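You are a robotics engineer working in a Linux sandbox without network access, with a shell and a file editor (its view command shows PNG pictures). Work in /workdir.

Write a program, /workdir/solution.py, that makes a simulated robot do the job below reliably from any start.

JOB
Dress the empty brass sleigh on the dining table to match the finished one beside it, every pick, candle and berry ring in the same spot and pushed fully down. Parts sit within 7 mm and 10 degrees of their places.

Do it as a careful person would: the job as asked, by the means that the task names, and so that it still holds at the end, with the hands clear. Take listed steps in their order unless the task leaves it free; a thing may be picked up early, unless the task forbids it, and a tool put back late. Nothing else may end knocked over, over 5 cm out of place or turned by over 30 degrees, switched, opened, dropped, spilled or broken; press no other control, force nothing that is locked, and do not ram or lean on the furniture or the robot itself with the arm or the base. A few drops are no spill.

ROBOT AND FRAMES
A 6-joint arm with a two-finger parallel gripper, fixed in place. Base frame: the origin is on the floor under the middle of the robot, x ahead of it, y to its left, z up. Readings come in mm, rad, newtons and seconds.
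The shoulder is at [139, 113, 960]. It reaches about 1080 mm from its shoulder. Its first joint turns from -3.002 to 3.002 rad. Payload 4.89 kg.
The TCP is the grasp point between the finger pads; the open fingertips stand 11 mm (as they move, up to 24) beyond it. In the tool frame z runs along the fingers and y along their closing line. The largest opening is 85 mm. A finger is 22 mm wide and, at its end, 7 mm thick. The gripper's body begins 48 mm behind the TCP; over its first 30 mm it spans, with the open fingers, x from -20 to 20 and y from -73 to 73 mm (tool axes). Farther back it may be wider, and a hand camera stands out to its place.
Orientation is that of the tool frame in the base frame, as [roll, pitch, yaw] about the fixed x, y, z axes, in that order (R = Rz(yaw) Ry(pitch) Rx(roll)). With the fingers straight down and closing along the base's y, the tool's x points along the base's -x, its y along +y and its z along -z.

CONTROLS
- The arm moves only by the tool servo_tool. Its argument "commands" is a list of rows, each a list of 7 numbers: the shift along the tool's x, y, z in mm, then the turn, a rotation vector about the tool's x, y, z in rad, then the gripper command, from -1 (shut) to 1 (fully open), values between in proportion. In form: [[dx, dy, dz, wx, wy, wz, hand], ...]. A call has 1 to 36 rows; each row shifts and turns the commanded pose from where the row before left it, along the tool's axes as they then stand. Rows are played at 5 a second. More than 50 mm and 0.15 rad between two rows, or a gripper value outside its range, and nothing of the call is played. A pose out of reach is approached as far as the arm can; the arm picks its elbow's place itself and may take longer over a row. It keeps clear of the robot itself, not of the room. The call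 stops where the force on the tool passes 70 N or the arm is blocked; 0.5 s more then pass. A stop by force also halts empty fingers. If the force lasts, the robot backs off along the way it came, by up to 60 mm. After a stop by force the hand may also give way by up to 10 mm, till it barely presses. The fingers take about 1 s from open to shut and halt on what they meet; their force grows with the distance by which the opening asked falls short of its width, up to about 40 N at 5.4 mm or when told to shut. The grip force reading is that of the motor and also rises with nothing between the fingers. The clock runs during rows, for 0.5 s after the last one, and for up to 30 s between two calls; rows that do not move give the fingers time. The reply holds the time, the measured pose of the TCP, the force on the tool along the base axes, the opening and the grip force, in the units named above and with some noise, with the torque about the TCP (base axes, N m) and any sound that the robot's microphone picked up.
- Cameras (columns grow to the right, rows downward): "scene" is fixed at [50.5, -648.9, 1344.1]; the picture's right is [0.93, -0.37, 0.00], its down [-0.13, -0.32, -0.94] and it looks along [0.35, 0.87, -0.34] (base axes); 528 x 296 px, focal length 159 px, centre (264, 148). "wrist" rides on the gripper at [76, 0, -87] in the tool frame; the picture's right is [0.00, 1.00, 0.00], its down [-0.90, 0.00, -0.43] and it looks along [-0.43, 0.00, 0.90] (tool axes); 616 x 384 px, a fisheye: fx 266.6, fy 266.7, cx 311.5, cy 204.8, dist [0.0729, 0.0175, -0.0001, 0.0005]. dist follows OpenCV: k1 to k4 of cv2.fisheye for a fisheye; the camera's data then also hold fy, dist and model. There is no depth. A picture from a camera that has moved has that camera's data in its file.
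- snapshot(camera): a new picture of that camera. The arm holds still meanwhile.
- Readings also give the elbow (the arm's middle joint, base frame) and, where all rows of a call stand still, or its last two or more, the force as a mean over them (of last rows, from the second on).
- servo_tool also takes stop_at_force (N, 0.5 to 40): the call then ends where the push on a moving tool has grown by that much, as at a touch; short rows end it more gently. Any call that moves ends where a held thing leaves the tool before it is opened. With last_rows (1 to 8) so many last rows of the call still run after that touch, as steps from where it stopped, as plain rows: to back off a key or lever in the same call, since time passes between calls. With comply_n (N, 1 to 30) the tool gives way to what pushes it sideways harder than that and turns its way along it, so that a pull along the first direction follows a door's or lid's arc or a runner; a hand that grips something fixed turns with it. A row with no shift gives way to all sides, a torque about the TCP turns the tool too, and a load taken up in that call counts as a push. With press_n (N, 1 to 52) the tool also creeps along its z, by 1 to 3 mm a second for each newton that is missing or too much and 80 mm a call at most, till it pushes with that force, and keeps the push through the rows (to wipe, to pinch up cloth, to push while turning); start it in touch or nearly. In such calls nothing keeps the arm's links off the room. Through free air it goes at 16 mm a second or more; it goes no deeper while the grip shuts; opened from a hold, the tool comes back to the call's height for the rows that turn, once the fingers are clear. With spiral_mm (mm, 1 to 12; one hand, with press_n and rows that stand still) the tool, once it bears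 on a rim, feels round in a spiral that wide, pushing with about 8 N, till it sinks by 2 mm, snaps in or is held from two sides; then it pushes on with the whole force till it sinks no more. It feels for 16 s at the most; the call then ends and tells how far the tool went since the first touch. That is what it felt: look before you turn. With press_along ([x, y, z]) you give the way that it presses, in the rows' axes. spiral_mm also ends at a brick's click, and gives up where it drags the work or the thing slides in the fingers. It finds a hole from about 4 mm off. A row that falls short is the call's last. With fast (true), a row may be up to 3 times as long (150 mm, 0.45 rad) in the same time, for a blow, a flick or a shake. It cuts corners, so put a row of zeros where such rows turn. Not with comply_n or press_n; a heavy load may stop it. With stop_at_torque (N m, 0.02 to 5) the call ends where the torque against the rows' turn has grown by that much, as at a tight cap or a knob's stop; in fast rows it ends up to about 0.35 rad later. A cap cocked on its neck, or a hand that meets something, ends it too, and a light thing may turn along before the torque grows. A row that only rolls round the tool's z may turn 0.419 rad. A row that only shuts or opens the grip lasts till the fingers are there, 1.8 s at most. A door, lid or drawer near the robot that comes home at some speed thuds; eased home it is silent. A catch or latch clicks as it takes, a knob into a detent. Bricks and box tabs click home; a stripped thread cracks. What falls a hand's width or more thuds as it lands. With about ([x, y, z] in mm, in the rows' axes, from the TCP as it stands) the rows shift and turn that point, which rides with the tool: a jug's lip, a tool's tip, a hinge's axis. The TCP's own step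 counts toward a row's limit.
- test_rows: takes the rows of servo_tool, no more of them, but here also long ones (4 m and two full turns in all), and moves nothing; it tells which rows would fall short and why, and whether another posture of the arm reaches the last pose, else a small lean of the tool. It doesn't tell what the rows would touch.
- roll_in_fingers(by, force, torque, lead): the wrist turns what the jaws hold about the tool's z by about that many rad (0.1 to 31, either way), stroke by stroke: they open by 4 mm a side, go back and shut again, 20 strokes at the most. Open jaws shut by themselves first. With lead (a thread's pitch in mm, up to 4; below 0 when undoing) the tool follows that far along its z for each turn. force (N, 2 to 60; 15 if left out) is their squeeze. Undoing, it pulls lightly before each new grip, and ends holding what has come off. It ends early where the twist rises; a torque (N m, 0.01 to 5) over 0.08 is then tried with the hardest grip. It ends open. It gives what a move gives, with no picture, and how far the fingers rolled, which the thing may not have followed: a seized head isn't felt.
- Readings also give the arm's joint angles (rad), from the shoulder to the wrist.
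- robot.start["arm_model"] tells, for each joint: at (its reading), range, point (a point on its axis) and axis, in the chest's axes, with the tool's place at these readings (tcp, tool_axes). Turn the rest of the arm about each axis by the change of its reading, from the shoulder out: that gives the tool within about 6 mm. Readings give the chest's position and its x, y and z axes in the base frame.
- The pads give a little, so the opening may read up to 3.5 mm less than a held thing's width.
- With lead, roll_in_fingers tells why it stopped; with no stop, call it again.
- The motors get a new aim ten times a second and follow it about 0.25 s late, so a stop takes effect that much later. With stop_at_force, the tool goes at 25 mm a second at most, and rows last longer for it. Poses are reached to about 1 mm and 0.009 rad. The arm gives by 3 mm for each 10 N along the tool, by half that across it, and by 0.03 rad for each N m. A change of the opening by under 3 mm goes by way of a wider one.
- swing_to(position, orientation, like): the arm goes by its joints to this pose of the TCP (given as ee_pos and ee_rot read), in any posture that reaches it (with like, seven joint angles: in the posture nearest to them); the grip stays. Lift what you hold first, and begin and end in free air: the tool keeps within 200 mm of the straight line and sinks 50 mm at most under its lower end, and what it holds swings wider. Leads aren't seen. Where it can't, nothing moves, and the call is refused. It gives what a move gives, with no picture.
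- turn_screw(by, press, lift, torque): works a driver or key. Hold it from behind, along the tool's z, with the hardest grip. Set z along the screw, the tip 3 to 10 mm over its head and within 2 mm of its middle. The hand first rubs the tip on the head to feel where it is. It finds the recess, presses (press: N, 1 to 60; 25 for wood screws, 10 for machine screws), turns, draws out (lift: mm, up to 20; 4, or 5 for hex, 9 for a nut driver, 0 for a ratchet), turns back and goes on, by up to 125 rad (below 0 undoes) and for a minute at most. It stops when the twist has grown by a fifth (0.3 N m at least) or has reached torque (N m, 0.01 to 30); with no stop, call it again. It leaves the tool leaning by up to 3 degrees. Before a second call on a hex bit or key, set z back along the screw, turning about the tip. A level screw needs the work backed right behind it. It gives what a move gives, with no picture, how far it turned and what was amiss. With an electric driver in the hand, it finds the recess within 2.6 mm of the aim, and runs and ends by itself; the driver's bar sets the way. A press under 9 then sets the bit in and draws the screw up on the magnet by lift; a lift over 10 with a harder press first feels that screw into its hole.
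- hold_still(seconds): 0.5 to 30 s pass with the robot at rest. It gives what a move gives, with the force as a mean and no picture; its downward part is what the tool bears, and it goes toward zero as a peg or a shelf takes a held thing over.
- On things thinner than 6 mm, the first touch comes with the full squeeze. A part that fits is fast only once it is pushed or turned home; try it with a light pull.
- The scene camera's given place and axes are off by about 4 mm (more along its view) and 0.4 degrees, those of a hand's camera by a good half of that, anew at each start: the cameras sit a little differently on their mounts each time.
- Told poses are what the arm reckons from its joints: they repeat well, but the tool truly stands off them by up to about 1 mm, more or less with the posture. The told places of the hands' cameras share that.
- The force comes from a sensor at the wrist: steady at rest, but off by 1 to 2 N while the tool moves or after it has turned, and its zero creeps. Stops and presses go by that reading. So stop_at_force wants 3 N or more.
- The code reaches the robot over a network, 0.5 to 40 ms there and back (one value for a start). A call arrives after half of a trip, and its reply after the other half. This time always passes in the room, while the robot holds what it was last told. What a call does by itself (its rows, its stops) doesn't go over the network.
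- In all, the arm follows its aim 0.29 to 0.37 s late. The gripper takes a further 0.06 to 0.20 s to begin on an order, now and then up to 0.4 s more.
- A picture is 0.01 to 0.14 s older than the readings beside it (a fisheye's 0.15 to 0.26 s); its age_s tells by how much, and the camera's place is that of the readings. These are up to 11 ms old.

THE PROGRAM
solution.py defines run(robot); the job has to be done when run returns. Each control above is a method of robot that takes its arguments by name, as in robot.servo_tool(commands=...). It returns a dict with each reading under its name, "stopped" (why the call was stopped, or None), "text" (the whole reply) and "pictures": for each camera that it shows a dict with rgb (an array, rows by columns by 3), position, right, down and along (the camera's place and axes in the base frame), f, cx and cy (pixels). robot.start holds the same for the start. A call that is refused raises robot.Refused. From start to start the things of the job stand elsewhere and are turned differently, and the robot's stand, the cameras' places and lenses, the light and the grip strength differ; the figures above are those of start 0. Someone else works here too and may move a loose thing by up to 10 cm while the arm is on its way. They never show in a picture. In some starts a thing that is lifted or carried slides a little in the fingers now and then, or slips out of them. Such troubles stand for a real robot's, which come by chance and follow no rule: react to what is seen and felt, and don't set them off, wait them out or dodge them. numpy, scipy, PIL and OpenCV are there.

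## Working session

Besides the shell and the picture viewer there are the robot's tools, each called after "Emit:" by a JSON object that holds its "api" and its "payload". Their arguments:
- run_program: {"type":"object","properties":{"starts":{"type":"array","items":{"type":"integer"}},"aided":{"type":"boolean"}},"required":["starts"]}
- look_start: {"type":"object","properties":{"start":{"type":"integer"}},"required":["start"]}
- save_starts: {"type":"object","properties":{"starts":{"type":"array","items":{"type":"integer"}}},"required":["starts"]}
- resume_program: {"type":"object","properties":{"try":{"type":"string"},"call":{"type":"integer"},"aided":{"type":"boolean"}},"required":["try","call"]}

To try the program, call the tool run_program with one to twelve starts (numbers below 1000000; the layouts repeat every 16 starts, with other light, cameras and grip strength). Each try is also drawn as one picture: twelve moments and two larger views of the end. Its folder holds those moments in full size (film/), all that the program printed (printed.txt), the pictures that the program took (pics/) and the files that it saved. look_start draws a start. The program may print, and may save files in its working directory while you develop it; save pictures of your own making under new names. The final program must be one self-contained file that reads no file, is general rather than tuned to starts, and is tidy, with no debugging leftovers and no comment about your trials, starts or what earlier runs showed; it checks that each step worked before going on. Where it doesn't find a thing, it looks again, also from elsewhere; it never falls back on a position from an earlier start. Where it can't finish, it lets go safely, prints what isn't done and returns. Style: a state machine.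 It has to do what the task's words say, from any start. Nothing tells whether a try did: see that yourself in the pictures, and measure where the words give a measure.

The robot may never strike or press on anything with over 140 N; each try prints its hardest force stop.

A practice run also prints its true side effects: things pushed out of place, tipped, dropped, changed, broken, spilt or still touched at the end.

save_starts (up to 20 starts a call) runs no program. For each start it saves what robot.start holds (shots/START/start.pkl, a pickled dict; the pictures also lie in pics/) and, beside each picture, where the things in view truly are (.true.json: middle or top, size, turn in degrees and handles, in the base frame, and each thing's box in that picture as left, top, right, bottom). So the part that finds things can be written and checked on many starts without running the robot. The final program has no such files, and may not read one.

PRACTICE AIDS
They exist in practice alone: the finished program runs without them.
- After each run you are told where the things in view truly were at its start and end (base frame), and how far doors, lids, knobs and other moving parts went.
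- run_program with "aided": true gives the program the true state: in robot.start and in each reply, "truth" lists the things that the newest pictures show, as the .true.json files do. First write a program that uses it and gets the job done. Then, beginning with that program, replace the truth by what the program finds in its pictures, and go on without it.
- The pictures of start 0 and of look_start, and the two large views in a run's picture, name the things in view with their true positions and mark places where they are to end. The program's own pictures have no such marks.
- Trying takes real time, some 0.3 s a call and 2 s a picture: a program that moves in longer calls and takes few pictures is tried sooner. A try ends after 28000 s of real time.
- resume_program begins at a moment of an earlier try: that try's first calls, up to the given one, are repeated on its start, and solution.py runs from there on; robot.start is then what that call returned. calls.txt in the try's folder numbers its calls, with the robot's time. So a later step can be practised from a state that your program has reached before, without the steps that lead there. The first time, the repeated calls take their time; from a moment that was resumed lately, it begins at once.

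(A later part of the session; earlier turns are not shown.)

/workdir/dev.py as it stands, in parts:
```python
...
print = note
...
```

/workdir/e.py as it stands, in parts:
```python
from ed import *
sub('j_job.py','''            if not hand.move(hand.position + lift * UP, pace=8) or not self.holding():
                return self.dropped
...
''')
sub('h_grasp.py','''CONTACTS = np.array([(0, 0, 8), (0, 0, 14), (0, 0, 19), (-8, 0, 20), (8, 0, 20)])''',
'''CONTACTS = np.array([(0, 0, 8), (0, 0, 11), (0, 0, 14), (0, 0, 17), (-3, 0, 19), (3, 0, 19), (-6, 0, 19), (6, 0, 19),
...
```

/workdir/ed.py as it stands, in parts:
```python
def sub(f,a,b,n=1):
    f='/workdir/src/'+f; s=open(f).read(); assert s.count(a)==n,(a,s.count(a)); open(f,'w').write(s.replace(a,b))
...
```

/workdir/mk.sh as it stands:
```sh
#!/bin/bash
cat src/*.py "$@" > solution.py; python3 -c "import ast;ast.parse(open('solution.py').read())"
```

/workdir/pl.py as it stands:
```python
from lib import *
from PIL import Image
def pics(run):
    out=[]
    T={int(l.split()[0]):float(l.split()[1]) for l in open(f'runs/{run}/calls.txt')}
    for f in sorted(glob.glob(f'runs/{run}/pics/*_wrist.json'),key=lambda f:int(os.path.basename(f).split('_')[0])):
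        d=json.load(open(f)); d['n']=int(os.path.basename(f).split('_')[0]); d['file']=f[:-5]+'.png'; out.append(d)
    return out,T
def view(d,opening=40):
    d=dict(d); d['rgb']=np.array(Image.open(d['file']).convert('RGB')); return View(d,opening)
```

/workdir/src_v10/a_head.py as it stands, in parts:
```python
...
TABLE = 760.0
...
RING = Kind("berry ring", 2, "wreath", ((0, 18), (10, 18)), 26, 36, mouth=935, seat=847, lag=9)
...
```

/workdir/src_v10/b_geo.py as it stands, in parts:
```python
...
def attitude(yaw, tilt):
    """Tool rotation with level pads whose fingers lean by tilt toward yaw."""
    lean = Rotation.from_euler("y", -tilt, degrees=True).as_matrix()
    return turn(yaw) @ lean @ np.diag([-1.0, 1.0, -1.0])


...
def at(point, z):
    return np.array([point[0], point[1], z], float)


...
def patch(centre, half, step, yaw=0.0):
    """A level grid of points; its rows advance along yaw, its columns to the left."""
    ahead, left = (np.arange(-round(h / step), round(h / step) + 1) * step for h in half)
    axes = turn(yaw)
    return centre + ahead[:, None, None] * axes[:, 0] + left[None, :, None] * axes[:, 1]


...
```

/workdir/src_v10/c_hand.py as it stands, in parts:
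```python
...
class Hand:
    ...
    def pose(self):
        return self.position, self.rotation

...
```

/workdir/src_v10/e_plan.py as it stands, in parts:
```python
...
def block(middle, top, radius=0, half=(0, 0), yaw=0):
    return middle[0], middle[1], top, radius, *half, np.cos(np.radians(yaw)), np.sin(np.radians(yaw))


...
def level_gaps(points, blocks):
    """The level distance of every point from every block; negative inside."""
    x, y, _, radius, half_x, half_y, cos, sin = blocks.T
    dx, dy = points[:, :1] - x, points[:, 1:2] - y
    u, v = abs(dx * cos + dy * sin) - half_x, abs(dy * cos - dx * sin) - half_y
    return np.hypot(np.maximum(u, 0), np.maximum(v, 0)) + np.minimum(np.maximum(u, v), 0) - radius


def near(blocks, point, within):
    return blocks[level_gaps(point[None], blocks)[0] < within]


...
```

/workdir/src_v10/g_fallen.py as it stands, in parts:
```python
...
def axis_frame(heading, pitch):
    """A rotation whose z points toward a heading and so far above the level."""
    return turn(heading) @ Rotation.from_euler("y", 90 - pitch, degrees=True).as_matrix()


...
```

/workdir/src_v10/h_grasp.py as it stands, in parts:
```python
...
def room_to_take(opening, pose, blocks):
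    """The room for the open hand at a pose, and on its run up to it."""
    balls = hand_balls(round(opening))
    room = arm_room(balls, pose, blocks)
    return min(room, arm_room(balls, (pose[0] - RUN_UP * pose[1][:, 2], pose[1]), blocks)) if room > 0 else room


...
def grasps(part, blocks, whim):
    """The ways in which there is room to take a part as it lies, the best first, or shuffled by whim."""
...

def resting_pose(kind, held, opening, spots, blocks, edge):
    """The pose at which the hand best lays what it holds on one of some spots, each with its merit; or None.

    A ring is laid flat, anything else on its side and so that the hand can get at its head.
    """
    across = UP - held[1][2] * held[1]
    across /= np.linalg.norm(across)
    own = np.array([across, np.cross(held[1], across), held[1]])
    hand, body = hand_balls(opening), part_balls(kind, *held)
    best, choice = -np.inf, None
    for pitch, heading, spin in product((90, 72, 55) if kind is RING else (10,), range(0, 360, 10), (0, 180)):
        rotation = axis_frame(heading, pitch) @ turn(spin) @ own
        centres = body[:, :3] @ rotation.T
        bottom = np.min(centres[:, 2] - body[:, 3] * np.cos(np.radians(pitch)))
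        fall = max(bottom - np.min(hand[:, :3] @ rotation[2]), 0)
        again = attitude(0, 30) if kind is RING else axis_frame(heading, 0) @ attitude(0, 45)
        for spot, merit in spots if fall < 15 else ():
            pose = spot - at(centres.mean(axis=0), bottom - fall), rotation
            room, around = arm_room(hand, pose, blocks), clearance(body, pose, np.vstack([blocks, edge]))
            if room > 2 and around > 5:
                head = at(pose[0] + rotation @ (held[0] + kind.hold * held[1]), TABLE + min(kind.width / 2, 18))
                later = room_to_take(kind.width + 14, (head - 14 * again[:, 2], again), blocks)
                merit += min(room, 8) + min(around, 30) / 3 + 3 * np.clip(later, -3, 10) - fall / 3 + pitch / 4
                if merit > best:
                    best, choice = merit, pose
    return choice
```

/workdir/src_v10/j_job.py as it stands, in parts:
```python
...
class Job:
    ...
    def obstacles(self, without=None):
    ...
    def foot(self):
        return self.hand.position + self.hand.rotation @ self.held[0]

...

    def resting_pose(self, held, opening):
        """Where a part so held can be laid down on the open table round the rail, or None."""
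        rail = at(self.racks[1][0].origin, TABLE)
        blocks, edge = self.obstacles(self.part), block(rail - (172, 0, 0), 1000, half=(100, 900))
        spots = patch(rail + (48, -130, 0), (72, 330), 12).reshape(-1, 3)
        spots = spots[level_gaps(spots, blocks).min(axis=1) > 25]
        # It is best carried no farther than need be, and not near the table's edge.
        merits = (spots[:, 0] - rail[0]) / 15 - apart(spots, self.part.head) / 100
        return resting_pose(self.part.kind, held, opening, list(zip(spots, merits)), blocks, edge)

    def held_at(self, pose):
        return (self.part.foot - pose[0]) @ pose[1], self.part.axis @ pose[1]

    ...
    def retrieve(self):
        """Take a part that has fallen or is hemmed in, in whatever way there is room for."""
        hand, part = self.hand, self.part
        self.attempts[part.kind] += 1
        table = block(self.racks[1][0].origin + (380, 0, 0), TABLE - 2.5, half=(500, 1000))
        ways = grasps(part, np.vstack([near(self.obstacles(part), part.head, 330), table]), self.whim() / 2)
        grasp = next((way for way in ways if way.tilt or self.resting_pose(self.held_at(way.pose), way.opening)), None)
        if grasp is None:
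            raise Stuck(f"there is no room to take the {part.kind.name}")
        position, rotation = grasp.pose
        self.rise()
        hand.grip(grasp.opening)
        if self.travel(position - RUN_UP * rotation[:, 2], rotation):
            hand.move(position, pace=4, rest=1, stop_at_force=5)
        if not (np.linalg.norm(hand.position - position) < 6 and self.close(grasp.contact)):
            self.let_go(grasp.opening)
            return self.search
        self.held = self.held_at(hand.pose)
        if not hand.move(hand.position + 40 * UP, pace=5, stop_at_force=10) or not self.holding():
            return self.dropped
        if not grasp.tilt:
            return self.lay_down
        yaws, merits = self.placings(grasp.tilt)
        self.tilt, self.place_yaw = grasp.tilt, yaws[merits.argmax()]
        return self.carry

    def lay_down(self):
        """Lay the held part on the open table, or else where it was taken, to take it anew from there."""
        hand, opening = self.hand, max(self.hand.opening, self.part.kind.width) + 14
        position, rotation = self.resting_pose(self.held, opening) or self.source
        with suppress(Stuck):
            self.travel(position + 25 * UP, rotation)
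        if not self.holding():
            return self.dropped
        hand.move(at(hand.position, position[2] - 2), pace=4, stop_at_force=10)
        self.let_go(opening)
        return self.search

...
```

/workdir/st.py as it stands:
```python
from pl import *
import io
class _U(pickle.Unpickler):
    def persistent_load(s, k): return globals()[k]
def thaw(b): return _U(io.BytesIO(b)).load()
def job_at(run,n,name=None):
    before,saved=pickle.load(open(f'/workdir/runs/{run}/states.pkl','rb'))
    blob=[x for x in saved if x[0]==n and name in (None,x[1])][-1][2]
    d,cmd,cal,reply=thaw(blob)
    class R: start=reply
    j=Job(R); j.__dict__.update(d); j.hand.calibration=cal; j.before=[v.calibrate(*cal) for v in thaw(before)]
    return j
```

```bash
cd /workdir; for r in 106 109; do echo == $r; grep -n -E "^STATE (retrieve|lay_down|put_back|dropped)|^grasps|^fit_fallen|^resting|^TRUE|^Trouble|^INJECT" runs/051_start$r/log.txt | cut -c1-200 | head -75; done
```

```text
== 106
61:INJECT candle cup [748.8, -219.7, 897.6] 4 18
63:STATE dropped candle cup 7 tries 0 @ 50
107:fit_fallen find_fallen candle cup 0.64 head [765.79, -140.16, 776.89] axis [0.18, 0.92, 0.36]
108:STATE retrieve candle cup 7 tries 0 @ 86
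109:grasps retrieve 3 [(None, 49), (None, 46), (None, 54)] [768.79, -136.21, 795.47] [-0.0, -0.21, -0.98] [0.0, -0.98, 0.21] [-3, 0, 19]
110:resting_pose resting_pose [726.0, -719.22, 792.76] [0.34, -0.19, -0.92] axis [-0.85, 0.49, 0.17]
123:STATE lay_down candle cup 7 tries 0 @ 98
124:resting_pose resting_pose [726.76, -718.65, 793.44] [0.34, -0.19, -0.92] axis [-0.85, 0.49, 0.17]
172:fit_fallen find_fallen candle cup 0.73 head [730.36, -723.68, 773.52] axis [-0.92, 0.4, 0.0]
173:fit_fallen find_fallen candle cup 0.4 head [727.19, -717.92, 776.91] axis [-0.92, 0.15, 0.36]
174:fit_fallen find_fallen candle cup -0.04 head [677.66, -674.76, 870.7] axis [-0.31, 0.52, 0.79]
175:STATE retrieve candle cup 7 tries 0 @ 139
176:grasps retrieve 9 [(45, 41), (35, 41), (None, 41), (None, 41), (None, 41), (None, 48)] [712.97, -716.03, 785.58] [0.65, -0.28, -0.71] [-0.4, -0.92, 0.0] [0, 0, 17]
282:INJECT taper [819.8, 26.3, 957.3] 3 32
284:STATE dropped taper 7 tries 0 @ 217
487:INJECT berry spike [804.5, -50.7, 949.9] 0 26
489:STATE dropped berry spike 8 tries 0 @ 369
532:fit_fallen find_fallen berry spike 0.2 head [949.17, -27.35, 782.63] axis [0.91, 0.22, -0.35]
533:fit_fallen find_fallen berry spike 0.15 head [957.68, -26.46, 777.11] axis [0.92, 0.32, -0.21]
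534:STATE retrieve berry spike 8 tries 0 @ 404
535:grasps retrieve 1 [(None, 32)] [937.3, -26.73, 800.6] [0.23, -0.18, -0.96] [-0.32, 0.92, -0.24] [-8, 0, 20]
536:resting_pose resting_pose [742.42, -726.8, 790.15] [0.22, -0.6, -0.77] axis [0.34, -0.93, 0.17]
550:STATE lay_down berry spike 8 tries 0 @ 417
551:resting_pose resting_pose [741.85, -726.71, 790.56] [0.22, -0.6, -0.77] axis [0.34, -0.93, 0.17]
595:fit_fallen find_fallen berry spike 0.23 head [957.45, -28.06, 776.36] axis [0.94, 0.29, -0.19]
596:fit_fallen find_fallen berry spike 0.12 head [950.63, -32.43, 771.44] axis [-0.93, -0.35, -0.07]
597:STATE retrieve berry spike 8 tries 0 @ 454
598:grasps retrieve 1 [(None, 32)] [931.5, -31.53, 797.53] [0.15, -0.22, -0.97] [-0.33, 0.91, -0.25] [0, 0, 17]
599:resting_pose resting_pose [738.04, -714.76, 791.04] [0.14, -0.4, -0.91] axis [0.34, -0.93, 0.17]
613:STATE lay_down berry spike 8 tries 0 @ 467
614:resting_pose resting_pose [737.62, -715.46, 790.82] [0.14, -0.4, -0.91] axis [0.34, -0.93, 0.17]
658:fit_fallen find_fallen berry spike 0.18 head [950.67, -31.25, 773.09] axis [-0.93, -0.35, -0.11]
659:fit_fallen find_fallen berry spike 0.15 head [955.98, -27.21, 775.44] axis [0.94, 0.29, -0.17]
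662:Trouble: there is no clear way within reach.
664:Trouble: there is no clear way within reach.
666:Trouble: there is no clear way within reach.
668:Trouble: there is no clear way within reach.
670:Trouble: there is no clear way within reach.
672:Trouble: there is no clear way within reach.
674:Trouble: there is no clear way within reach.
676:Trouble: there is no clear way within reach.
678:Trouble: there is no clear way within reach.
680:Trouble: there is no clear way within reach.
682:Trouble: there is no clear way within reach.
684:Trouble: there is no clear way within reach.
686:Trouble: there is no clear way within reach.
707:STATE put_back fir 6 tries 0 @ 520
1075:fit_fallen find_fallen berry spike 0.24 head [957.56, -28.83, 777.76] axis [0.93, 0.29, -0.23]
1076:fit_fallen find_fallen berry spike 0.14 head [841.35, 96.14, 856.75] axis [-0.14, -0.22, 0.96]
1077:fit_fallen find_fallen berry spike 0.15 head [879.77, 145.05, 797.01] axis [0.63, 0.77, 0.01]
1078:STATE retrieve berry spike 8 tries 0 @ 777
1079:grasps retrieve 3 [(None, 32), (None, 32), (None, 32)] [929.27, -39.69, 792.49] [0.46, 0.33, -0.83] [-0.23, 0.94, 0.25] [0, 0, 11]
1080:resting_pose resting_pose [737.41, -713.04, 788.49] [0.28, -0.77, -0.57] axis [0.34, -0.93, 0.17]
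1093:STATE lay_down berry spike 8 tries 0 @ 789
1094:resting_pose resting_pose [737.76, -712.52, 789.15] [0.28, -0.77, -0.57] axis [0.34, -0.93, 0.17]
1143:fit_fallen find_fallen berry spike 0.55 head [744.98, -742.8, 770.56] axis [0.36, -0.93, 0.05]
1144:fit_fallen find_fallen berry spike 0.65 head [746.37, -743.36, 768.56] axis [0.36, -0.93, 0.0]
1145:fit_fallen find_fallen berry spike 0.18 head [836.5, 90.33, 860.11] axis [-0.02, -0.03, 1.0]
1146:STATE retrieve berry spike 8 tries 0 @ 831
1147:grasps retrieve 4 [(None, 32), (None, 32), (None, 32), (None, 44)] [744.81, -739.32, 788.01] [0.18, -0.47, -0.87] [0.93, 0.36, 0.0] [6, 0, 19]
1148:resting_pose resting_pose [746.31, -761.49, 798.38] [0.22, -0.6, -0.77] axis [0.34, -0.93, 0.17]
1161:STATE lay_down berry spike 8 tries 0 @ 843
1162:resting_pose resting_pose [746.29, -762.03, 797.86] [0.22, -0.61, -0.76] axis [0.34, -0.93, 0.17]
1209:fit_fallen find_fallen berry spike 0.62 head [745.46, -767.34, 771.51] axis [0.35, -0.93, 0.07]
1210:fit_fallen find_fallen berry spike 0.18 head [837.23, 91.25, 859.01] axis [0.01, 0.0, 1.0]
1211:fit_fallen find_fallen berry spike 0.75 head [746.28, -768.09, 770.94] axis [0.35, -0.93, 0.06]
1262:STATE retrieve berry spike 9 tries 0 @ 919
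1263:grasps retrieve 4 [(None, 32), (None, 32), (None, 32), (None, 32)] [734.75, -737.28, 787.0] [0.19, -0.51, -0.84] [0.94, 0.35, 0.0] [3, 0, 19]
1264:resting_pose resting_pose [749.1, -748.19, 792.11] [0.22, -0.6, -0.77] axis [0.34, -0.93, 0.17]
1276:STATE lay_down berry spike 9 tries 0 @ 930
1277:resting_pose resting_pose [737.68, -736.21, 791.83] [0.22, -0.61, -0.76] axis [0.34, -0.93, 0.17]
1324:fit_fallen find_fallen berry spike 0.6 head [748.27, -769.71, 769.68] axis [0.34, -0.94, 0.03]
1325:fit_fallen find_fallen berry spike 0.73 head [747.75, -767.99, 770.41] axis [0.34, -0.94, 0.05]
1326:fit_fallen find_fallen berry spike 0.42 head [746.63, -762.54, 771.85] axis [0.34, -0.94, 0.08]
1327:STATE retrieve berry spike 9 tries 0 @ 970
== 109
423:INJECT candle cup [674.0, -43.3, 867.4] 0 20
425:STATE dropped candle cup 10 tries 0 @ 307
469:fit_fallen find_fallen candle cup 0.36 head [675.09, -90.41, 804.25] axis [0.27, -0.92, -0.27]
470:fit_fallen find_fallen candle cup 0.18 head [676.1, -89.36, 796.35] axis [0.51, 0.03, -0.86]
471:STATE retrieve candle cup 10 tries 0 @ 343
472:grasps retrieve 16 [(None, 41), (None, 41), (None, 41), (None, 41), (None, 41), (None, 41)] [675.13, -90.55, 815.25] [-0.0, 0.01, -1.0] [0.96, 0.28, 0.0] [0, 0, 11]
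473:resting_pose resting_pose [740.03, -41.21, 785.35] [0.4, -0.14, -0.91] axis [0.93, -0.34, 0.17]
484:STATE lay_down candle cup 10 tries 0 @ 353
485:resting_pose resting_pose [739.63, -41.95, 785.23] [0.39, -0.14, -0.91] axis [0.93, -0.34, 0.17]
532:fit_fallen find_fallen candle cup 0.81 head [752.85, -47.44, 775.06] axis [0.94, -0.32, 0.14]
533:STATE retrieve candle cup 10 tries 0 @ 393
534:grasps retrieve 6 [(None, 49), (None, 49), (None, 41), (None, 41), (None, 45), (None, 41)] [751.24, -45.82, 785.82] [0.15, -0.15, -0.98] [-0.71, -0.71, 0.0] [0, 0, 11]
535:resting_pose resting_pose [754.13, -29.97, 786.18] [0.21, -0.07, -0.98] axis [0.93, -0.34, 0.17]
546:STATE lay_down candle cup 10 tries 0 @ 403
547:resting_pose resting_pose [766.07, -29.7, 786.99] [0.21, -0.08, -0.98] axis [0.93, -0.34, 0.17]
594:fit_fallen find_fallen candle cup 0.68 head [769.62, -33.48, 773.54] axis [0.75, -0.66, -0.0]
595:STATE retrieve candle cup 10 tries 0 @ 443
596:grasps retrieve 7 [(None, 41), (None, 41), (None, 41), (None, 42), (None, 42), (None, 41)] [766.93, -31.12, 787.07] [0.19, -0.17, -0.97] [0.66, 0.75, 0.0] [0, 0, 14]
597:resting_pose resting_pose [738.84, -40.78, 788.07] [0.4, -0.14, -0.91] axis [0.93, -0.34, 0.17]
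608:STATE lay_down candle cup 10 tries 0 @ 453
609:resting_pose resting_pose [738.28, -41.53, 787.03] [0.4, -0.14, -0.91] axis [0.93, -0.34, 0.17]
656:fit_fallen find_fallen candle cup 0.79 head [747.33, -43.62, 774.78] axis [0.95, -0.3, 0.11]
657:STATE retrieve candle cup 10 tries 0 @ 493
658:grasps retrieve 7 [(None, 41), (None, 49), (None, 41), (None, 50), (None, 42), (None, 41)] [742.43, -42.07, 793.31] [0.11, -0.03, -0.99] [0.3, 0.95, 0.0] [-3, 0, 19]
659:resting_pose resting_pose [771.3, -24.82, 793.57] [-0.03, 0.17, -0.98] axis [-0.17, 0.97, 0.17]
670:STATE lay_down candle cup 10 tries 0 @ 503
671:resting_pose resting_pose [783.43, -24.2, 793.8] [-0.03, 0.17, -0.99] axis [-0.17, 0.97, 0.17]
718:fit_fallen find_fallen candle cup 0.55 head [781.63, -20.65, 775.49] axis [-0.17, 0.97, 0.19]
719:fit_fallen find_fallen candle cup 0.3 head [778.0, -20.59, 778.05] axis [0.37, 0.62, -0.69]
720:STATE retrieve candle cup 10 tries 0 @ 543
721:grasps retrieve 8 [(None, 41), (None, 44), (None, 42), (None, 41), (None, 41), (None, 41)] [781.98, -22.66, 786.3] [-0.03, 0.18, -0.98] [-0.99, -0.17, 0.0] [0, 0, 11]
722:resting_pose resting_pose [782.55, -20.55, 786.21] [-0.03, 0.17, -0.98] axis [-0.17, 0.97, 0.17]
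733:STATE lay_down candle cup 10 tries 0 @ 553
734:resting_pose resting_pose [782.08, -20.99, 785.81] [-0.03, 0.18, -0.98] axis [-0.17, 0.97, 0.17]
781:fit_fallen find_fallen candle cup 0.55 head [780.56, -19.11, 774.95] axis [-0.13, 0.98, 0.13]
782:fit_fallen find_fallen candle cup 0.36 head [779.52, -19.39, 776.05] axis [0.11, 0.96, -0.25]
783:STATE retrieve candle cup 10 tries 0 @ 593
784:grasps retrieve 8 [(None, 41), (None, 44), (None, 44), (None, 41), (None, 41), (None, 43)] [780.76, -20.53, 785.85] [-0.02, 0.13, -0.99] [-0.99, -0.13, 0.0] [0, 0, 11]
785:resting_pose resting_pose [782.55, -20.55, 786.21] [-0.03, 0.17, -0.98] axis [-0.17, 0.97, 0.17]
796:STATE lay_down candle cup 10 tries 0 @ 603
797:resting_pose resting_pose [781.92, -20.08, 787.29] [-0.03, 0.17, -0.99] axis [-0.17, 0.97, 0.17]
844:fit_fallen find_fallen candle cup 0.6 head [779.7, -17.06, 774.81] axis [-0.2, 0.97, 0.12]
845:fit_fallen find_fallen candle cup 0.37 head [777.73, -16.62, 776.41] axis [0.16, 0.94, -0.29]
846:STATE retrieve candle cup 10 tries 0 @ 643
847:grasps retrieve 9 [(None, 41), (None, 45), (None, 41), (None, 45), (None, 41), (None, 44)] [779.95, -18.32, 785.73] [-0.02, 0.11, -0.99] [-0.98, -0.2, 0.0] [0, 0, 11]
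848:resting_pose resting_pose [782.55, -20.55, 786.21] [-0.03, 0.17, -0.98] axis [-0.17, 0.97, 0.17]
859:STATE lay_down candle cup 10 tries 0 @ 653
860:resting_pose resting_pose [782.0, -20.31, 786.2] [-0.03, 0.17, -0.98] axis [-0.17, 0.97, 0.17]
907:fit_fallen find_fallen candle cup 0.65 head [780.7, -19.36, 774.36] axis [-0.17, 0.98, 0.08]
908:fit_fallen find_fallen candle cup 0.3 head [779.68, -19.31, 775.74] axis [-0.22, 0.95, 0.21]
1079:INJECT fir [828.1, 44.4, 987.5] 3 15
1081:STATE dropped fir 6 tries 0 @ 814
1124:fit_fallen find_fallen fir 0.2 head [777.63, 84.91, 803.48] axis [-0.66, 0.72, 0.2]
1125:fit_fallen find_fallen fir 0.1 head [768.14, 76.31, 829.98] axis [-0.08, 0.81, -0.59]
1126:fit_fallen find_fallen fir 0.19 head [772.52, 90.12, 809.44] axis [-0.65, 0.76, 0.09]
1127:fit_fallen find_fallen candle cup 0.58 head [780.55, -19.32, 774.79] axis [-0.23, 0.97, 0.12]
1128:fit_fallen find_fallen candle cup 0.37 head [780.26, -19.26, 773.89] axis [-0.16, 0.99, 0.03]
1129:STATE retrieve fir 6 tries 0 @ 849
1130:grasps retrieve 18 [(None, 53), (None, 53), (None, 53), (None, 53), (None, 53), (None, 53)] [744.11, 121.4, 821.26] [0.04, -0.05, -1.0] [0.74, 0.68, -0.0] [0, 0, 8]
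1131:resting_pose resting_pose None
1132:resting_pose resting_pose None
1133:resting_pose resting_pose None
1134:resting_pose resting_pose None
1135:resting_pose resting_pose None
1136:resting_pose resting_pose None
1137:resting_pose resting_pose None
1138:resting_pose resting_pose None
1139:resting_pose resting_pose None
1140:resting_pose resting_pose None
1141:resting_pose resting_pose None
1142:resting_pose resting_pose None
1143:resting_pose resting_pose None
1144:resting_pose resting_pose None
1145:resting_pose resting_pose None
1146:resting_pose resting_pose None
```

```bash
cd /workdir; ./mk.sh; cat t91.py; cat > t94.py <<'E'
from st import *
import sys,time
run,n=sys.argv[1].split('@')
j=job_at(run,int(n),'lay_down'); part=j.part; kind=part.kind; held=j.held
print(kind.name, held, j.racks[1][0].origin, j.model.origin, j.sleigh.origin,[ (p.kind.name,p.foot.round()) for p in j.parts if p.kind is RING], j.card)
rail = at(j.racks[1][0].origin, TABLE)
blocks, edge = j.obstacles(j.part), block(rail - (172, 0, 0), 1000, half=(100, 900))
spots = patch(rail + (48, -130, 0), (72, 330), 12).reshape(-1, 3)
spots = spots[level_gaps(spots, blocks).min(axis=1) > 25]
print(len(spots))
out=[]
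for s in spots:
    for heading in range(0,360,20):
        again=axis_frame(heading,0)@attitude(0,45)
        head=at(s,TABLE+min(kind.width/2,18))
        l=room_to_take(kind.width+14,(head-14*again[:,2],again),blocks)
        if l>0: out.append((round(l,1),s[:2].round().tolist(),heading))
print(len(out)); 
from collections import defaultdict
d=defaultdict(list)
for l,s,h in out: d[tuple(s)].append((h,l))
for s in d: print(s,d[s])
E
python3 t94.py 051_start109@353 | cut -c1-220 | head -70
```

```text
from st import *
import sys
def draw(j,extra=(),name='v/a.png',marks=()):
    B=j.obstacles(j.part); g=height_map(B); P=patch(np.array([800.,-300,0]),(300,650),1); H=g(P)
    im=cv2.applyColorMap(np.uint8(np.clip((H-760)*1.5,0,255)),cv2.COLORMAP_TURBO); 
    px=lambda p:(int(p[1]+950),int(p[0]-500))
    r=j.racks[1][0].origin; cv2.line(im,(0,int(r[0]-72-500)),(1300,int(r[0]-72-500)),(255,255,255),1)
    for p,d,c in marks: cv2.circle(im,px(p),2,c,-1); cv2.line(im,px(p),px(p+d),c,1)
    return im[::-1,::-1]
if __name__=='__main__':
    ims=[]
    for run,n in (('041_start101',113),('041_start102',87)):
        j=job_at(run,n,'retrieve'); B=j.obstacles(j.part); kind=CUP; hand=hand_balls(41); M=[]
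        rail=at(j.racks[1][0].origin,TABLE); spots=patch(rail+(48,-130,0),(72,330),12).reshape(-1,3); spots=spots[level_gaps(spots,B).min(axis=1)>25]
        for s in spots:
            for h in range(0,360,10):
                R=axis_frame(h,0)@attitude(0,45); p=s+12*turn(h)[:,0]+13.5*UP-17*R[:,2]
                later=min(arm_room(hand,(p-b*R[:,2],R),B) for b in (0,40))
                if later>2: M.append((s,6*turn(h)[:,0],(255,255,255) if later>6 else (0,0,255)))
        ims.append(draw(j,marks=M+[(j.part.head,-30*j.part.axis,(0,255,255))]))
    cv2.imwrite('v/a.png',np.vstack(ims))
candle cup (array([35.43,  1.  ,  1.17]), array([-0.97, -0.  ,  0.26])) [ 687.8  -209.67  765.3 ] [ 783. -634.    0.] [ 831.84 -243.27  823.  ] [('berry ring', array([ 671., -445.,  760.])), ('berry ring', array([ 630., 
47
30
(676.0, -520.0) [(100, np.float64(2.5))]
(676.0, -508.0) [(160, np.float64(6.7)), (180, np.float64(0.7))]
(676.0, -496.0) [(160, np.float64(1.5)), (240, np.float64(3.4))]
(688.0, -520.0) [(220, np.float64(0.5)), (240, np.float64(1.5))]
(688.0, -508.0) [(160, np.float64(6.8)), (220, np.float64(2.4)), (240, np.float64(1.9))]
(688.0, -496.0) [(160, np.float64(4.5)), (180, np.float64(1.8)), (220, np.float64(3.2)), (240, np.float64(2.4))]
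(700.0, -508.0) [(160, np.float64(5.6))]
(700.0, -496.0) [(160, np.float64(6.1)), (180, np.float64(4.5))]
(700.0, -484.0) [(160, np.float64(6.5)), (180, np.float64(3.4))]
(724.0, -424.0) [(100, np.float64(0.3))]
(724.0, -28.0) [(200, np.float64(1.9))]
(736.0, -424.0) [(120, np.float64(7.0))]
(736.0, -52.0) [(180, np.float64(0.1))]
(736.0, -40.0) [(180, np.float64(1.2)), (200, np.float64(0.2))]
(736.0, -28.0) [(200, np.float64(3.4))]
(748.0, -424.0) [(120, np.float64(0.4))]
(760.0, -400.0) [(160, np.float64(2.7))]
(760.0, -388.0) [(160, np.float64(1.5)), (180, np.float64(2.4))]
```

```bash
cd /workdir; sed -n 690,712p runs/051_start106/log.txt | cut -c1-220; for r in 107 111; do echo == $r; grep -n -E "^STATE (retrieve|lay_down|put_back|dropped)|^grasps|^fit_fallen|^resting|^TRUE|^Trouble|^INJECT" runs/051_start$r/log.txt | grep -v "resting_pose None" | cut -c1-175 | head -90; done
```

```text
  # 508 travel<locate t 868.7 [882.9, -63.3, 953.8] [-3.142, 0.527, -2.574] F [1.0, 0.6, 0.5] T [-0.08, 0.16, 0.01] w 33.5 0.1  ['mean force: [0.97, 0.48, 0.66]']
  # 509 grip<locate t 870.5 [882.9, -63.3, 953.8] [-3.142, 0.527, -2.574] F [1.0, 0.7, 0.4] T [-0.11, 0.16, 0.0] w 54.8 0.1  ['mean force: [0.78, 0.56, 0.63]']
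  pic 142 locate<g
sight_part locate fir 0.56 [884.84, -71.81, 765.3] off 9.22
  # 511 travel<locate t 872.0 [884.4, -71.6, 954.7] [3.141, 0.527, -2.581] F [-0.2, 0.8, 0.2] T [-0.11, 0.0, -0.06] w 54.8 0.0  
  # 512 travel<locate t 873.2 [885.6, -71.3, 953.9] [3.14, 0.515, -2.592] F [-0.1, 0.2, 0.3] T [-0.04, 0.02, -0.02] w 54.8 0.0  ['mean force: [-0.02, 0.25, 0.54]']
  # 513 grip<locate t 874.4 [885.6, -71.3, 954.0] [3.14, 0.515, -2.592] F [-0.2, -0.1, 0.2] T [0.0, 0.01, 0.0] w 54.8 0.0  ['mean force: [-0.19, 0.06, 0.33]']
  pic 143 locate<g
sight_part locate fir 0.64 [885.34, -72.81, 765.3] off 1.12
STATE grasp fir 6 tries 0 @ 514
  # 515 take<grasp t 875.3 [885.1, -73.2, 954.0] [3.14, 0.515, -2.592] F [0.0, 0.4, -0.1] T [-0.04, 0.01, -0.03] w 54.8 0.1  
  # 516 take<grasp t 879.2 [884.8, -73.3, 881.3] [3.14, 0.515, -2.592] F [0.3, 0.7, 0.7] T [-0.12, 0.07, -0.01] w 54.8 0.1  
  pic 144 take<grasp
sight_part take fir 0.62 [882.84, -72.31, 765.3] off 2.55
  # 518 grip<close t 881.1 [884.6, -72.8, 881.5] [3.14, 0.513, -2.592] F [-0.6, 1.2, 1.0] T [-0.11, 0.05, -0.01] w 40.0 30.7  ['mean force: [-0.32, 1.29, 1.13]']
  # 519 grasp<g t 882.1 [884.7, -73.2, 887.1] [-3.136, 0.513, -2.588] F [-0.3, 0.9, -4.9] T [-0.26, -0.09, 0.0] w 40.0 31.1  
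  # 520 load<grasp t 883.4 [885.1, -73.2, 887.8] [-3.136, 0.513, -2.588] F [0.4, 0.7, -5.6] T [-0.26, -0.06, 0.0] w 40.0 30.8  ['mean force: [0.0, 0.77, -5.64]']
STATE put_back fir 6 tries 0 @ 520
The fir binds in its slot.
  # 521 put_back<g t 884.7 [884.6, -73.0, 883.5] [-3.138, 0.518, -2.588] F [1.4, -0.8, 0.5] T [-0.08, -0.18, -0.01] w 40.0 30.7  
  # 522 grip<let_go t 886.1 [884.5, -72.9, 883.1] [3.142, 0.515, -2.592] F [0.3, 0.6, 0.4] T [-0.08, 0.06, -0.02] w 55.5 0.0  ['mean force: [0.4, 0.52, 0.47]']
  # 523 let_go<put_back t 887.8 [884.3, -72.8, 912.4] [3.142, 0.515, -2.592] F [-0.6, -0.4, 0.0] T [0.04, -0.08, 0.0] w 55.5 0.1  
STATE locate fir 6 tries 0 @ 523
== 107
97:INJECT candle cup [740.5, -105.7, 904.6] 4 14
99:STATE dropped candle cup 10 tries 0 @ 75
143:fit_fallen find_fallen candle cup 0.47 head [732.31, -46.07, 779.21] axis [0.01, 1.0, -0.01]
144:STATE retrieve candle cup 10 tries 0 @ 111
145:grasps retrieve 13 [(None, 41), (None, 41), (None, 41), (None, 41), (None, 41), (None, 41)] [732.29, -48.91, 798.23] [-0.0, -0.01, -1.0] [-1.0, 0.01, 0.0] [-3, 0, 19]
146:resting_pose resting_pose [735.35, -534.3, 793.57] [-0.13, -0.11, -0.98] axis [-0.75, -0.63, 0.17]
199:fit_fallen find_fallen candle cup 0.47 head [732.57, -46.04, 779.06] axis [0.0, 1.0, -0.02]
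200:STATE retrieve candle cup 10 tries 0 @ 157
201:grasps retrieve 13 [(None, 41), (None, 41), (None, 41), (None, 41), (None, 41), (None, 41)] [732.56, -48.71, 798.1] [-0.0, -0.02, -1.0] [-1.0, 0.0, 0.0] [-3, 0, 19]
202:resting_pose resting_pose [735.35, -534.3, 793.57] [-0.13, -0.11, -0.98] axis [-0.75, -0.63, 0.17]
255:fit_fallen find_fallen candle cup 0.47 head [732.38, -45.55, 778.44] axis [0.0, 1.0, -0.04]
256:STATE retrieve candle cup 10 tries 0 @ 203
257:grasps retrieve 13 [(None, 41), (None, 41), (None, 41), (None, 41), (None, 41), (None, 41)] [732.36, -50.73, 797.68] [-0.0, -0.04, -1.0] [1.0, -0.0, -0.0] [6, 0, 19]
258:resting_pose resting_pose [725.6, -508.4, 793.05] [-0.11, -0.13, -0.98] axis [-0.63, -0.75, 0.17]
311:fit_fallen find_fallen candle cup 0.48 head [732.69, -45.66, 778.25] axis [-0.01, 1.0, -0.04]
312:fit_fallen find_fallen candle cup 0.08 head [774.82, -172.26, 821.08] axis [-0.24, -0.81, 0.53]
313:fit_fallen find_fallen candle cup 0.07 head [765.49, -234.43, 828.19] axis [-0.28, -0.71, 0.65]
314:STATE retrieve candle cup 10 tries 0 @ 249
315:grasps retrieve 13 [(None, 41), (None, 41), (None, 41), (None, 41), (None, 41), (None, 41)] [727.83, -51.06, 796.8] [0.26, -0.03, -0.97] [-0.97, -0.02, -0.26] [-6, 0, 19]
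316:resting_pose resting_pose [737.62, -520.41, 793.05] [-0.15, -0.09, -0.98] axis [-0.85, -0.49, 0.17]
329:STATE lay_down candle cup 10 tries 0 @ 261
330:resting_pose resting_pose [737.59, -520.17, 792.34] [-0.15, -0.08, -0.99] axis [-0.85, -0.49, 0.17]
377:fit_fallen find_fallen candle cup 0.63 head [726.1, -525.06, 773.56] axis [-0.88, -0.48, 0.01]
378:fit_fallen find_fallen candle cup 0.06 head [784.72, -155.97, 809.94] axis [0.3, 0.25, -0.92]
379:fit_fallen find_fallen candle cup 0.05 head [761.71, -307.9, 820.54] axis [-0.15, -0.92, 0.35]
380:STATE retrieve candle cup 10 tries 0 @ 301
381:grasps retrieve 15 [(45, 41), (35, 41), (None, 41), (None, 41), (None, 41), (None, 41)] [709.44, -534.1, 785.69] [0.62, 0.34, -0.71] [0.48, -0.88, 0.0] [0, 0, 17]
469:INJECT taper [861.8, 72.5, 936.9] 2 24
471:STATE dropped taper 10 tries 0 @ 367
515:fit_fallen find_fallen taper 0.24 head [820.36, 71.37, 797.59] axis [-1.0, -0.06, -0.01]
516:fit_fallen find_fallen taper 0.25 head [819.51, 70.48, 797.95] axis [-1.0, -0.08, 0.02]
517:STATE retrieve taper 10 tries 0 @ 403
518:grasps retrieve 6 [(None, 32), (None, 32), (None, 32), (None, 37), (None, 34), (None, 82)] [769.99, 66.72, 815.91] [-0.02, -0.0, -1.0] [-0.08, 1.0, 0.0] [0, 0, 17]
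519:resting_pose resting_pose [720.89, -520.5, 802.8] [-0.13, -0.11, -0.98] axis [-0.75, -0.63, 0.17]
532:STATE lay_down taper 10 tries 0 @ 415
533:resting_pose resting_pose [720.68, -519.85, 803.45] [-0.13, -0.11, -0.99] axis [-0.75, -0.63, 0.17]
580:fit_fallen find_fallen taper 0.56 head [755.1, -491.58, 770.14] axis [-0.78, -0.63, 0.02]
581:fit_fallen find_fallen taper 0.61 head [755.62, -491.09, 769.71] axis [-0.78, -0.62, 0.01]
582:fit_fallen find_fallen taper 0.51 head [755.76, -491.23, 769.86] axis [-0.78, -0.62, 0.02]
583:STATE retrieve taper 10 tries 0 @ 455
584:grasps retrieve 15 [(45, 32), (35, 32), (None, 32), (None, 32), (None, 32), (None, 32)] [726.64, -514.22, 785.81] [0.54, 0.43, -0.72] [0.62, -0.78, 0.0] [-3, 0, 19]
656:STATE retrieve berry ring 10 tries 0 @ 506
657:grasps retrieve 2 [(None, 50), (None, 50)] [852.27, -460.33, 784.91] [-0.0, -0.26, -0.97] [1.0, -0.0, 0.0] [6, 0, 19]
658:resting_pose resting_pose [750.44, -520.45, 784.91] [0.26, 0.0, -0.97] axis [-0.0, 0.0, 1.0]
670:STATE lay_down berry ring 10 tries 0 @ 517
671:resting_pose resting_pose [750.82, -520.52, 786.2] [0.26, 0.0, -0.97] axis [-0.0, -0.0, 1.0]
923:INJECT reindeer [736.4, -414.5, 944.3] 4 12
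925:STATE dropped reindeer 0 tries 0 @ 705
969:fit_fallen find_fallen reindeer 0.2 head [738.47, -419.11, 802.15] axis [0.2, -0.98, -0.04]
970:fit_fallen find_fallen reindeer 0.07 head [789.43, -162.54, 800.84] axis [0.21, -0.64, -0.74]
971:fit_fallen find_fallen reindeer 0.09 head [770.43, -275.63, 814.83] axis [0.1, 0.99, 0.09]
972:STATE retrieve reindeer 0 tries 0 @ 741
973:grasps retrieve 9 [(None, 49), (None, 49), (None, 49), (None, 49), (None, 64), (None, 65)] [744.37, -447.25, 819.99] [-0.01, 0.04, -1.0] [-0.98, -0.21, -0.0] [-3, 0, 19]
974:resting_pose resting_pose [701.43, -509.6, 804.42] [-0.16, -0.06, -0.98] axis [-0.93, -0.34, 0.17]
1028:fit_fallen find_fallen reindeer 0.23 head [729.48, -384.73, 802.39] axis [-0.24, 0.96, -0.13]
1029:fit_fallen find_fallen reindeer 0.05 head [775.07, -174.83, 823.25] axis [-0.24, -0.89, 0.38]
1030:fit_fallen find_fallen reindeer 0.03 head [713.08, -380.91, 865.6] axis [-0.09, 0.1, 0.99]
1031:STATE retrieve reindeer 0 tries 0 @ 788
1032:grasps retrieve 14 [(None, 49), (None, 49), (None, 49), (None, 49), (None, 84), (None, 49)] [721.42, -351.8, 816.21] [0.14, -0.59, -0.8] [-0.97, -0.24, 0.0] [-3, 0, 19]
1033:resting_pose resting_pose [735.03, -516.53, 804.07] [0.12, -0.32, -0.94] axis [-0.34, 0.93, 0.17]
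1046:STATE lay_down reindeer 0 tries 0 @ 800
1047:resting_pose resting_pose [734.64, -516.87, 804.43] [0.12, -0.33, -0.94] axis [-0.34, 0.93, 0.17]
1094:fit_fallen find_fallen gold ball 0.06 head [785.53, -146.2, 810.58] axis [-0.05, -0.95, 0.3]
1095:fit_fallen find_fallen gold ball 0.05 head [758.34, -315.53, 826.2] axis [0.44, 0.56, 0.7]
1096:fit_fallen find_fallen gold ball 0.02 head [807.96, -557.61, 793.77] axis [0.78, -0.07, 0.62]
1097:fit_fallen find_fallen reindeer 0.43 head [750.15, -542.42, 774.32] axis [-0.62, 0.77, -0.1]
1098:fit_fallen find_fallen reindeer 0.08 head [786.72, -152.41, 813.3] axis [0.22, 0.97, 0.09]
1099:fit_fallen find_fallen reindeer 0.07 head [762.59, -220.23, 835.97] axis [-0.22, 0.8, 0.56]
1100:STATE retrieve reindeer 0 tries 0 @ 840
1101:grasps retrieve 9 [(None, 49), (None, 49), (None, 49), (None, 49), (None, 51), (None, 60)] [745.81, -537.03, 787.23] [0.22, -0.27, -0.94] [0.78, 0.63, -0.0] [0, 0, 14]
1102:resting_pose resting_pose [726.4, -545.75, 795.14] [0.06, 0.07, -1.0] axis [-0.63, -0.75, 0.17]
1115:STATE lay_down reindeer 0 tries 0 @ 852
1116:resting_pose resting_pose [726.86, -545.8, 794.73] [0.06, 0.07, -1.0] axis [-0.63, -0.75, 0.17]
1163:fit_fallen find_fallen gold ball 0.14 head [748.79, -512.09, 777.42] axis [0.81, 0.53, 0.26]
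1164:fit_fallen find_fallen gold ball 0.05 head [780.96, -160.46, 815.03] axis [0.05, -0.75, -0.66]
1165:fit_fallen find_fallen gold ball 0.04 head [770.1, -234.34, 820.07] axis [0.21, 0.98, 0.01]
1166:fit_fallen find_fallen reindeer 0.52 head [731.95, -543.73, 774.24] axis [-0.58, -0.81, -0.07]
1167:fit_fallen find_fallen reindeer 0.07 head [789.65, -160.64, 799.41] axis [0.32, -0.64, -0.7]
1168:fit_fallen find_fallen reindeer 0.07 head [776.65, -218.25, 815.12] axis [0.37, 0.86, -0.36]
1169:STATE retrieve reindeer 0 tries 0 @ 892
1170:grasps retrieve 16 [(45, 49), (None, 49), (None, 49), (None, 49), (None, 49), (None, 49)] [720.93, -550.26, 792.62] [0.59, 0.5, -0.63] [0.77, -0.58, 0.26] [-8, 0, 20]
1224:fit_fallen find_fallen gold ball 0.16 head [757.83, -515.91, 777.54] axis [0.74, 0.63, 0.22]
1225:fit_fallen find_fallen gold ball 0.05 head [774.78, -175.69, 820.64] axis [-0.25, -0.57, 0.78]
1226:fit_fallen find_fallen gold ball 0.05 head [767.37, -229.85, 825.23] axis [0.48, 0.6, -0.64]
1227:fit_fallen find_fallen reindeer 0.61 head [743.5, -549.6, 774.31] axis [-0.48, -0.87, -0.09]
1228:fit_fallen find_fallen reindeer 0.07 head [773.41, -191.45, 826.76] axis [-0.06, -1.0, 0.06]
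1229:fit_fallen find_fallen reindeer 0.07 head [761.76, -222.57, 838.31] axis [-0.24, 0.75, 0.62]
1230:STATE retrieve reindeer 0 tries 0 @ 939
1231:grasps retrieve 15 [(None, 49), (None, 49), (None, 49), (None, 49), (None, 56), (None, 49)] [731.09, -572.33, 782.99] [0.04, 0.08, -1.0] [-0.88, 0.48, -0.0] [0, 0, 11]
1232:resting_pose resting_pose [713.85, -560.71, 796.02] [-0.11, -0.13, -0.98] axis [-0.63, -0.75, 0.17]
== 111
97:INJECT candle cup [641.8, 6.1, 906.3] 2 23
99:STATE dropped candle cup 10 tries 0 @ 75
715:INJECT poinsettia [702.6, 90.8, 935.4] 3 22
717:STATE dropped poinsettia 5 tries 0 @ 526
761:fit_fallen find_fallen poinsettia 0.33 head [688.68, -93.32, 783.09] axis [-0.64, 0.75, 0.13]
762:STATE retrieve poinsettia 5 tries 0 @ 562
763:grasps retrieve 11 [(None, 53), (None, 55), (None, 58), (None, 59), (45, 59), (None, 59)] [688.68, -93.32, 791.09] [0.0, 0.0, -1.0] [0.0, 1.0, 0.0] [0, 0, 8]
764:resting_pose resting_pose [715.0, -384.22, 791.19] [-0.02, 0.04, -1.0] axis [-0.49, 0.85, 0.17]
775:STATE lay_down poinsettia 5 tries 0 @ 572
776:resting_pose resting_pose [715.16, -384.66, 791.68] [-0.02, 0.04, -1.0] axis [-0.49, 0.85, 0.17]
778:STATE dropped poinsettia 5 tries 0 @ 573
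```

```bash
cd /workdir; for f in runs/*/log.txt; do awk -v f=$f '/^INJECT/{inj=NR} /left the tool/{line=$0; ln=NR} /^STATE dropped/{ if (NR-inj>3) print f, $3,$4,$5, substr(line,1,75) }' $f; done | sed -e 's/runs\///' -e 's/\/log.txt//' | cut -c1-150; grep -l "slipped" runs/030*/printed.txt
```

```text
020_start0 taper 7 tries 
020_start0 berry spike 8 
020_start0 gold ball 1 
020_start3 candle cup 10 
020_start3 fir 11 tries 
020_start3 reindeer 0 tries 
020_start3 poinsettia 2 tries 
020_start5 berry ring 10 
020_start5 berry spike 9 
020_start5 fir 11 tries 
020_start5 cone 3 tries 
025_start15 berry ring 10   # 156 travel<carry t 239.1 [674.8, -476.4, 990.0] [-3.14, 0.52, 2.532] F 
025_start25 berry ring 10   # 155 travel<carry t 251.7 [692.6, -565.3, 991.8] [-3.138, 0.515, 2.592] 
026_start117 berry ring 7   # 133 travel<carry t 203.5 [732.1, -566.4, 993.8] [-3.142, 0.529, 2.599] 
026_start25 berry ring 10   # 155 travel<carry t 256.6 [759.5, -405.6, 993.2] [-3.138, 0.504, 2.932] 
028_start10 candle cup 10   # 67 travel<carry t 100.0 [728.3, -122.2, 860.5] [3.14, 0.524, -2.818] F 
048_start103 candle cup 10   # 236 retrieve<g t 342.2 [662.0, -570.8, 822.9] [3.135, -0.791, 0.368] F 
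051_start107 gold ball 1 
051_start111 poinsettia 5 tries   # 573 travel<lay_down t 879.0 [688.6, -93.5, 831.5] [3.138, -0.002, -3.13
runs/030_start207/printed.txt
```

```bash
cd /workdir; python3 - <<'E'
from ed import *
sub('h_grasp.py','''def resting_pose(kind, held, opening, spots, blocks, edge):
    """The pose at which the hand best lays what it holds on one of some spots, each with its merit; or None.

    A ring is laid flat, anything else on its side and so that the hand can get at its head.
    """''','''def resting_pose(kind, held, opening, spots, blocks, edge, handy):
    """The pose at which the hand best lays what it holds on one of some spots, each with its merit; or None.

    A ring is laid flat, anything else on its side. It is handy there if it can be taken as the sleigh needs it.
    """''')
sub('h_grasp.py',"                if merit > best:\n                    best, choice = merit, pose","                if merit > best and (later > 1 or not handy):\n                    best, choice = merit, pose")
sub('j_job.py','def resting_pose(self, held, opening):','def resting_pose(self, held, opening, handy):')
sub('j_job.py','list(zip(spots, merits)), blocks, edge)','list(zip(spots, merits)), blocks, edge, handy)')
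sub('j_job.py','''        grasp = next((way for way in ways if way.tilt or self.resting_pose(self.held_at(way.pose), way.opening)), None)
''','''        grasp = next((way for handy, way in product((True, False), ways)
                      if way.tilt or self.resting_pose(self.held_at(way.pose), way.opening, handy)), None)
''')
sub('j_job.py','''        position, rotation = self.resting_pose(self.held, opening) or self.source
''','''        poses = (self.resting_pose(self.held, opening, handy) for handy in (True, False))
        position, rotation = next(filter(None, poses), self.source)
''')
E
./mk.sh; cat > t92.py <<'E'
from st import *
import sys,time
for run,n in [a.split('@') for a in sys.argv[1:]]:
    j=job_at(run,int(n),'retrieve'); part=j.part
    table = block(j.racks[1][0].origin + (380, 0, 0), TABLE - 2.5, half=(500, 1000))
    t=time.time(); ways=grasps(part,np.vstack([near(j.obstacles(part), part.head, 330), table]),0); print(run,part.kind.name,part.head,part.axis,len(ways),round(time.time()-t))
    for w in ways:
        t=time.time(); held=j.held_at(w.pose); r=w.tilt or j.resting_pose(held,w.opening,True)
        print('  ',w.tilt,round(w.opening),w.contact,'z',w.pose[1][:,2],'y',w.pose[1][:,1],'->',r if w.tilt else r and (r[0],r[1]@held[1]),round(time.time()-t))
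        if r: break
E
python3 t92.py 051_start109@343 051_start109@393 051_start106@777 051_start106@831 051_start109@849 051_start107@840 | cut -c1-200
```

```text
051_start109 candle cup [675.09 -90.41 804.25] [ 0.27 -0.92 -0.27] 16 7
   None 41 [ 0  0 11] z [-0.    0.01 -1.  ] y [0.96 0.28 0.  ] -> None 2
   None 41 [ 0  0 11] z [-0.    0.01 -1.  ] y [-0.96 -0.28 -0.  ] -> None 2
   None 41 [ 0  0 14] z [ 0.07 -0.24 -0.97] y [0.96 0.28 0.  ] -> None 2
   None 41 [ 0  0 14] z [ 0.07 -0.24 -0.97] y [-0.96 -0.28  0.  ] -> None 2
   None 41 [ 0  0 14] z [-0.08  0.26 -0.96] y [0.96 0.28 0.  ] -> None 3
   None 41 [ 0  0 14] z [-0.08  0.26 -0.96] y [-0.96 -0.28 -0.  ] -> None 2
   None 41 [ 0  0 17] z [ 0.14 -0.47 -0.87] y [0.96 0.28 0.  ] -> None 1
   None 41 [ 0  0 17] z [ 0.14 -0.47 -0.87] y [-0.96 -0.28  0.  ] -> None 1
   None 41 [ 0  0 17] z [-0.14  0.49 -0.86] y [0.96 0.28 0.  ] -> (array([ 677.34, -497.52,  792.31]), array([-0.97, -0.17,  0.17])) 2
051_start109 candle cup [752.85 -47.44 775.06] [ 0.94 -0.32  0.14] 6 7
   None 49 [ 0  0 11] z [ 0.15 -0.15 -0.98] y [-0.71 -0.71  0.  ] -> None 3
   None 41 [-8  0 20] z [ 0.13 -0.05 -0.99] y [0.32 0.95 0.  ] -> None 3
   None 49 [0 0 8] z [ 0.  0. -1.] y [0.71 0.71 0.  ] -> None 3
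   None 41 [-8  0 20] z [ 0.37 -0.13 -0.92] y [0.32 0.95 0.  ] -> None 2
   None 45 [-3  0 19] z [ 0.42  0.   -0.91] y [0.45 0.87 0.21] -> None 2
   None 41 [-8  0 20] z [-0.11  0.04 -0.99] y [0.32 0.95 0.  ] -> (array([ 684.93, -496.18,  796.  ]), array([-0.97, -0.17,  0.17])) 3
051_start106 berry spike [957.56 -28.83 777.76] [ 0.93  0.29 -0.23] 3 1
   None 32 [ 0  0 11] z [ 0.22  0.3  -0.93] y [-0.23  0.94  0.25] -> None 3
   None 32 [ 0  0 11] z [ 0.46  0.33 -0.83] y [-0.23  0.94  0.25] -> None 3
   None 32 [ 0  0 14] z [ 0.46  0.33 -0.83] y [ 0.23 -0.94 -0.25] -> None 3
051_start106 berry spike [ 746.37 -743.36  768.56] [ 0.36 -0.93  0.  ] 4 1
   None 32 [-6  0 19] z [ 0.18 -0.47 -0.87] y [-0.93 -0.36  0.  ] -> None 3
   None 32 [ 6  0 19] z [ 0.18 -0.47 -0.87] y [0.93 0.36 0.  ] -> None 3
   None 32 [ 6  0 19] z [ 0.25 -0.66 -0.71] y [0.93 0.36 0.  ] -> None 4
   None 44 [-3  0 19] z [ 0.3  -0.3  -0.91] y [0.71 0.71 0.  ] -> None 3
051_start109 fir [777.63  84.91 803.48] [-0.66  0.72  0.2 ] 18 5
   None 53 [0 0 8] z [ 0.04 -0.05 -1.  ] y [-0.74 -0.68  0.  ] -> None 2
   None 53 [0 0 8] z [ 0.04 -0.05 -1.  ] y [ 0.74  0.68 -0.  ] -> None 1
   None 53 [0 0 8] z [-0.13  0.14 -0.98] y [-0.74 -0.68  0.  ] -> None 2
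   None 53 [0 0 8] z [-0.13  0.14 -0.98] y [0.74 0.68 0.  ] -> None 2
   None 53 [0 0 8] z [ 0.22 -0.24 -0.95] y [-0.74 -0.68  0.  ] -> None 1
   None 53 [0 0 8] z [ 0.22 -0.24 -0.95] y [ 0.74  0.68 -0.  ] -> None 1
   None 53 [-3  0 19] z [-0.3   0.33 -0.9 ] y [0.74 0.68 0.  ] -> None 1
   None 53 [ 0  0 14] z [-0.11  0.49 -0.86] y [-0.75 -0.62 -0.25] -> None 2
   None 53 [ 0  0 14] z [ 0.24 -0.54 -0.81] y [-0.68 -0.69  0.25] -> None 1
   None 53 [ 0  0 14] z [ 0.24 -0.54 -0.81] y [ 0.68  0.69 -0.25] -> None 1
   None 69 [0 0 8] z [ 0.  0. -1.] y [-0.97 -0.26  0.  ] -> None 2
   None 53 [-6  0 19] z [-0.28  0.63 -0.72] y [0.75 0.62 0.25] -> None 1
   None 63 [ 0  0 11] z [ 0.15 -0.15 -0.98] y [ 0.5   0.86 -0.05] -> None 2
   None 84 [0 0 8] z [ 0.    0.42 -0.91] y [ 1. -0.  0.] -> None 2
   None 53 [-6  0 19] z [ 0.27 -0.71 -0.65] y [-0.57 -0.66  0.49] -> None 1
   None 53 [ 6  0 19] z [ 0.27 -0.71 -0.65] y [ 0.57  0.66 -0.49] -> None 1
   None 53 [-6  0 19] z [-0.42  0.73 -0.53] y [0.75 0.62 0.25] -> None 2
   None 53 [ 0  0 17] z [-0.28  0.63 -0.72] y [-0.75 -0.62 -0.25] -> None 2
051_start107 reindeer [ 750.15 -542.42  774.32] [-0.62  0.77 -0.1 ] 9 4
   None 49 [ 0  0 14] z [ 0.06 -0.08 -1.  ] y [ 0.78  0.63 -0.  ] -> (array([ 714.19, -560.31,  798.98]), array([-0.63, -0.75,  0.17])) 5
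```

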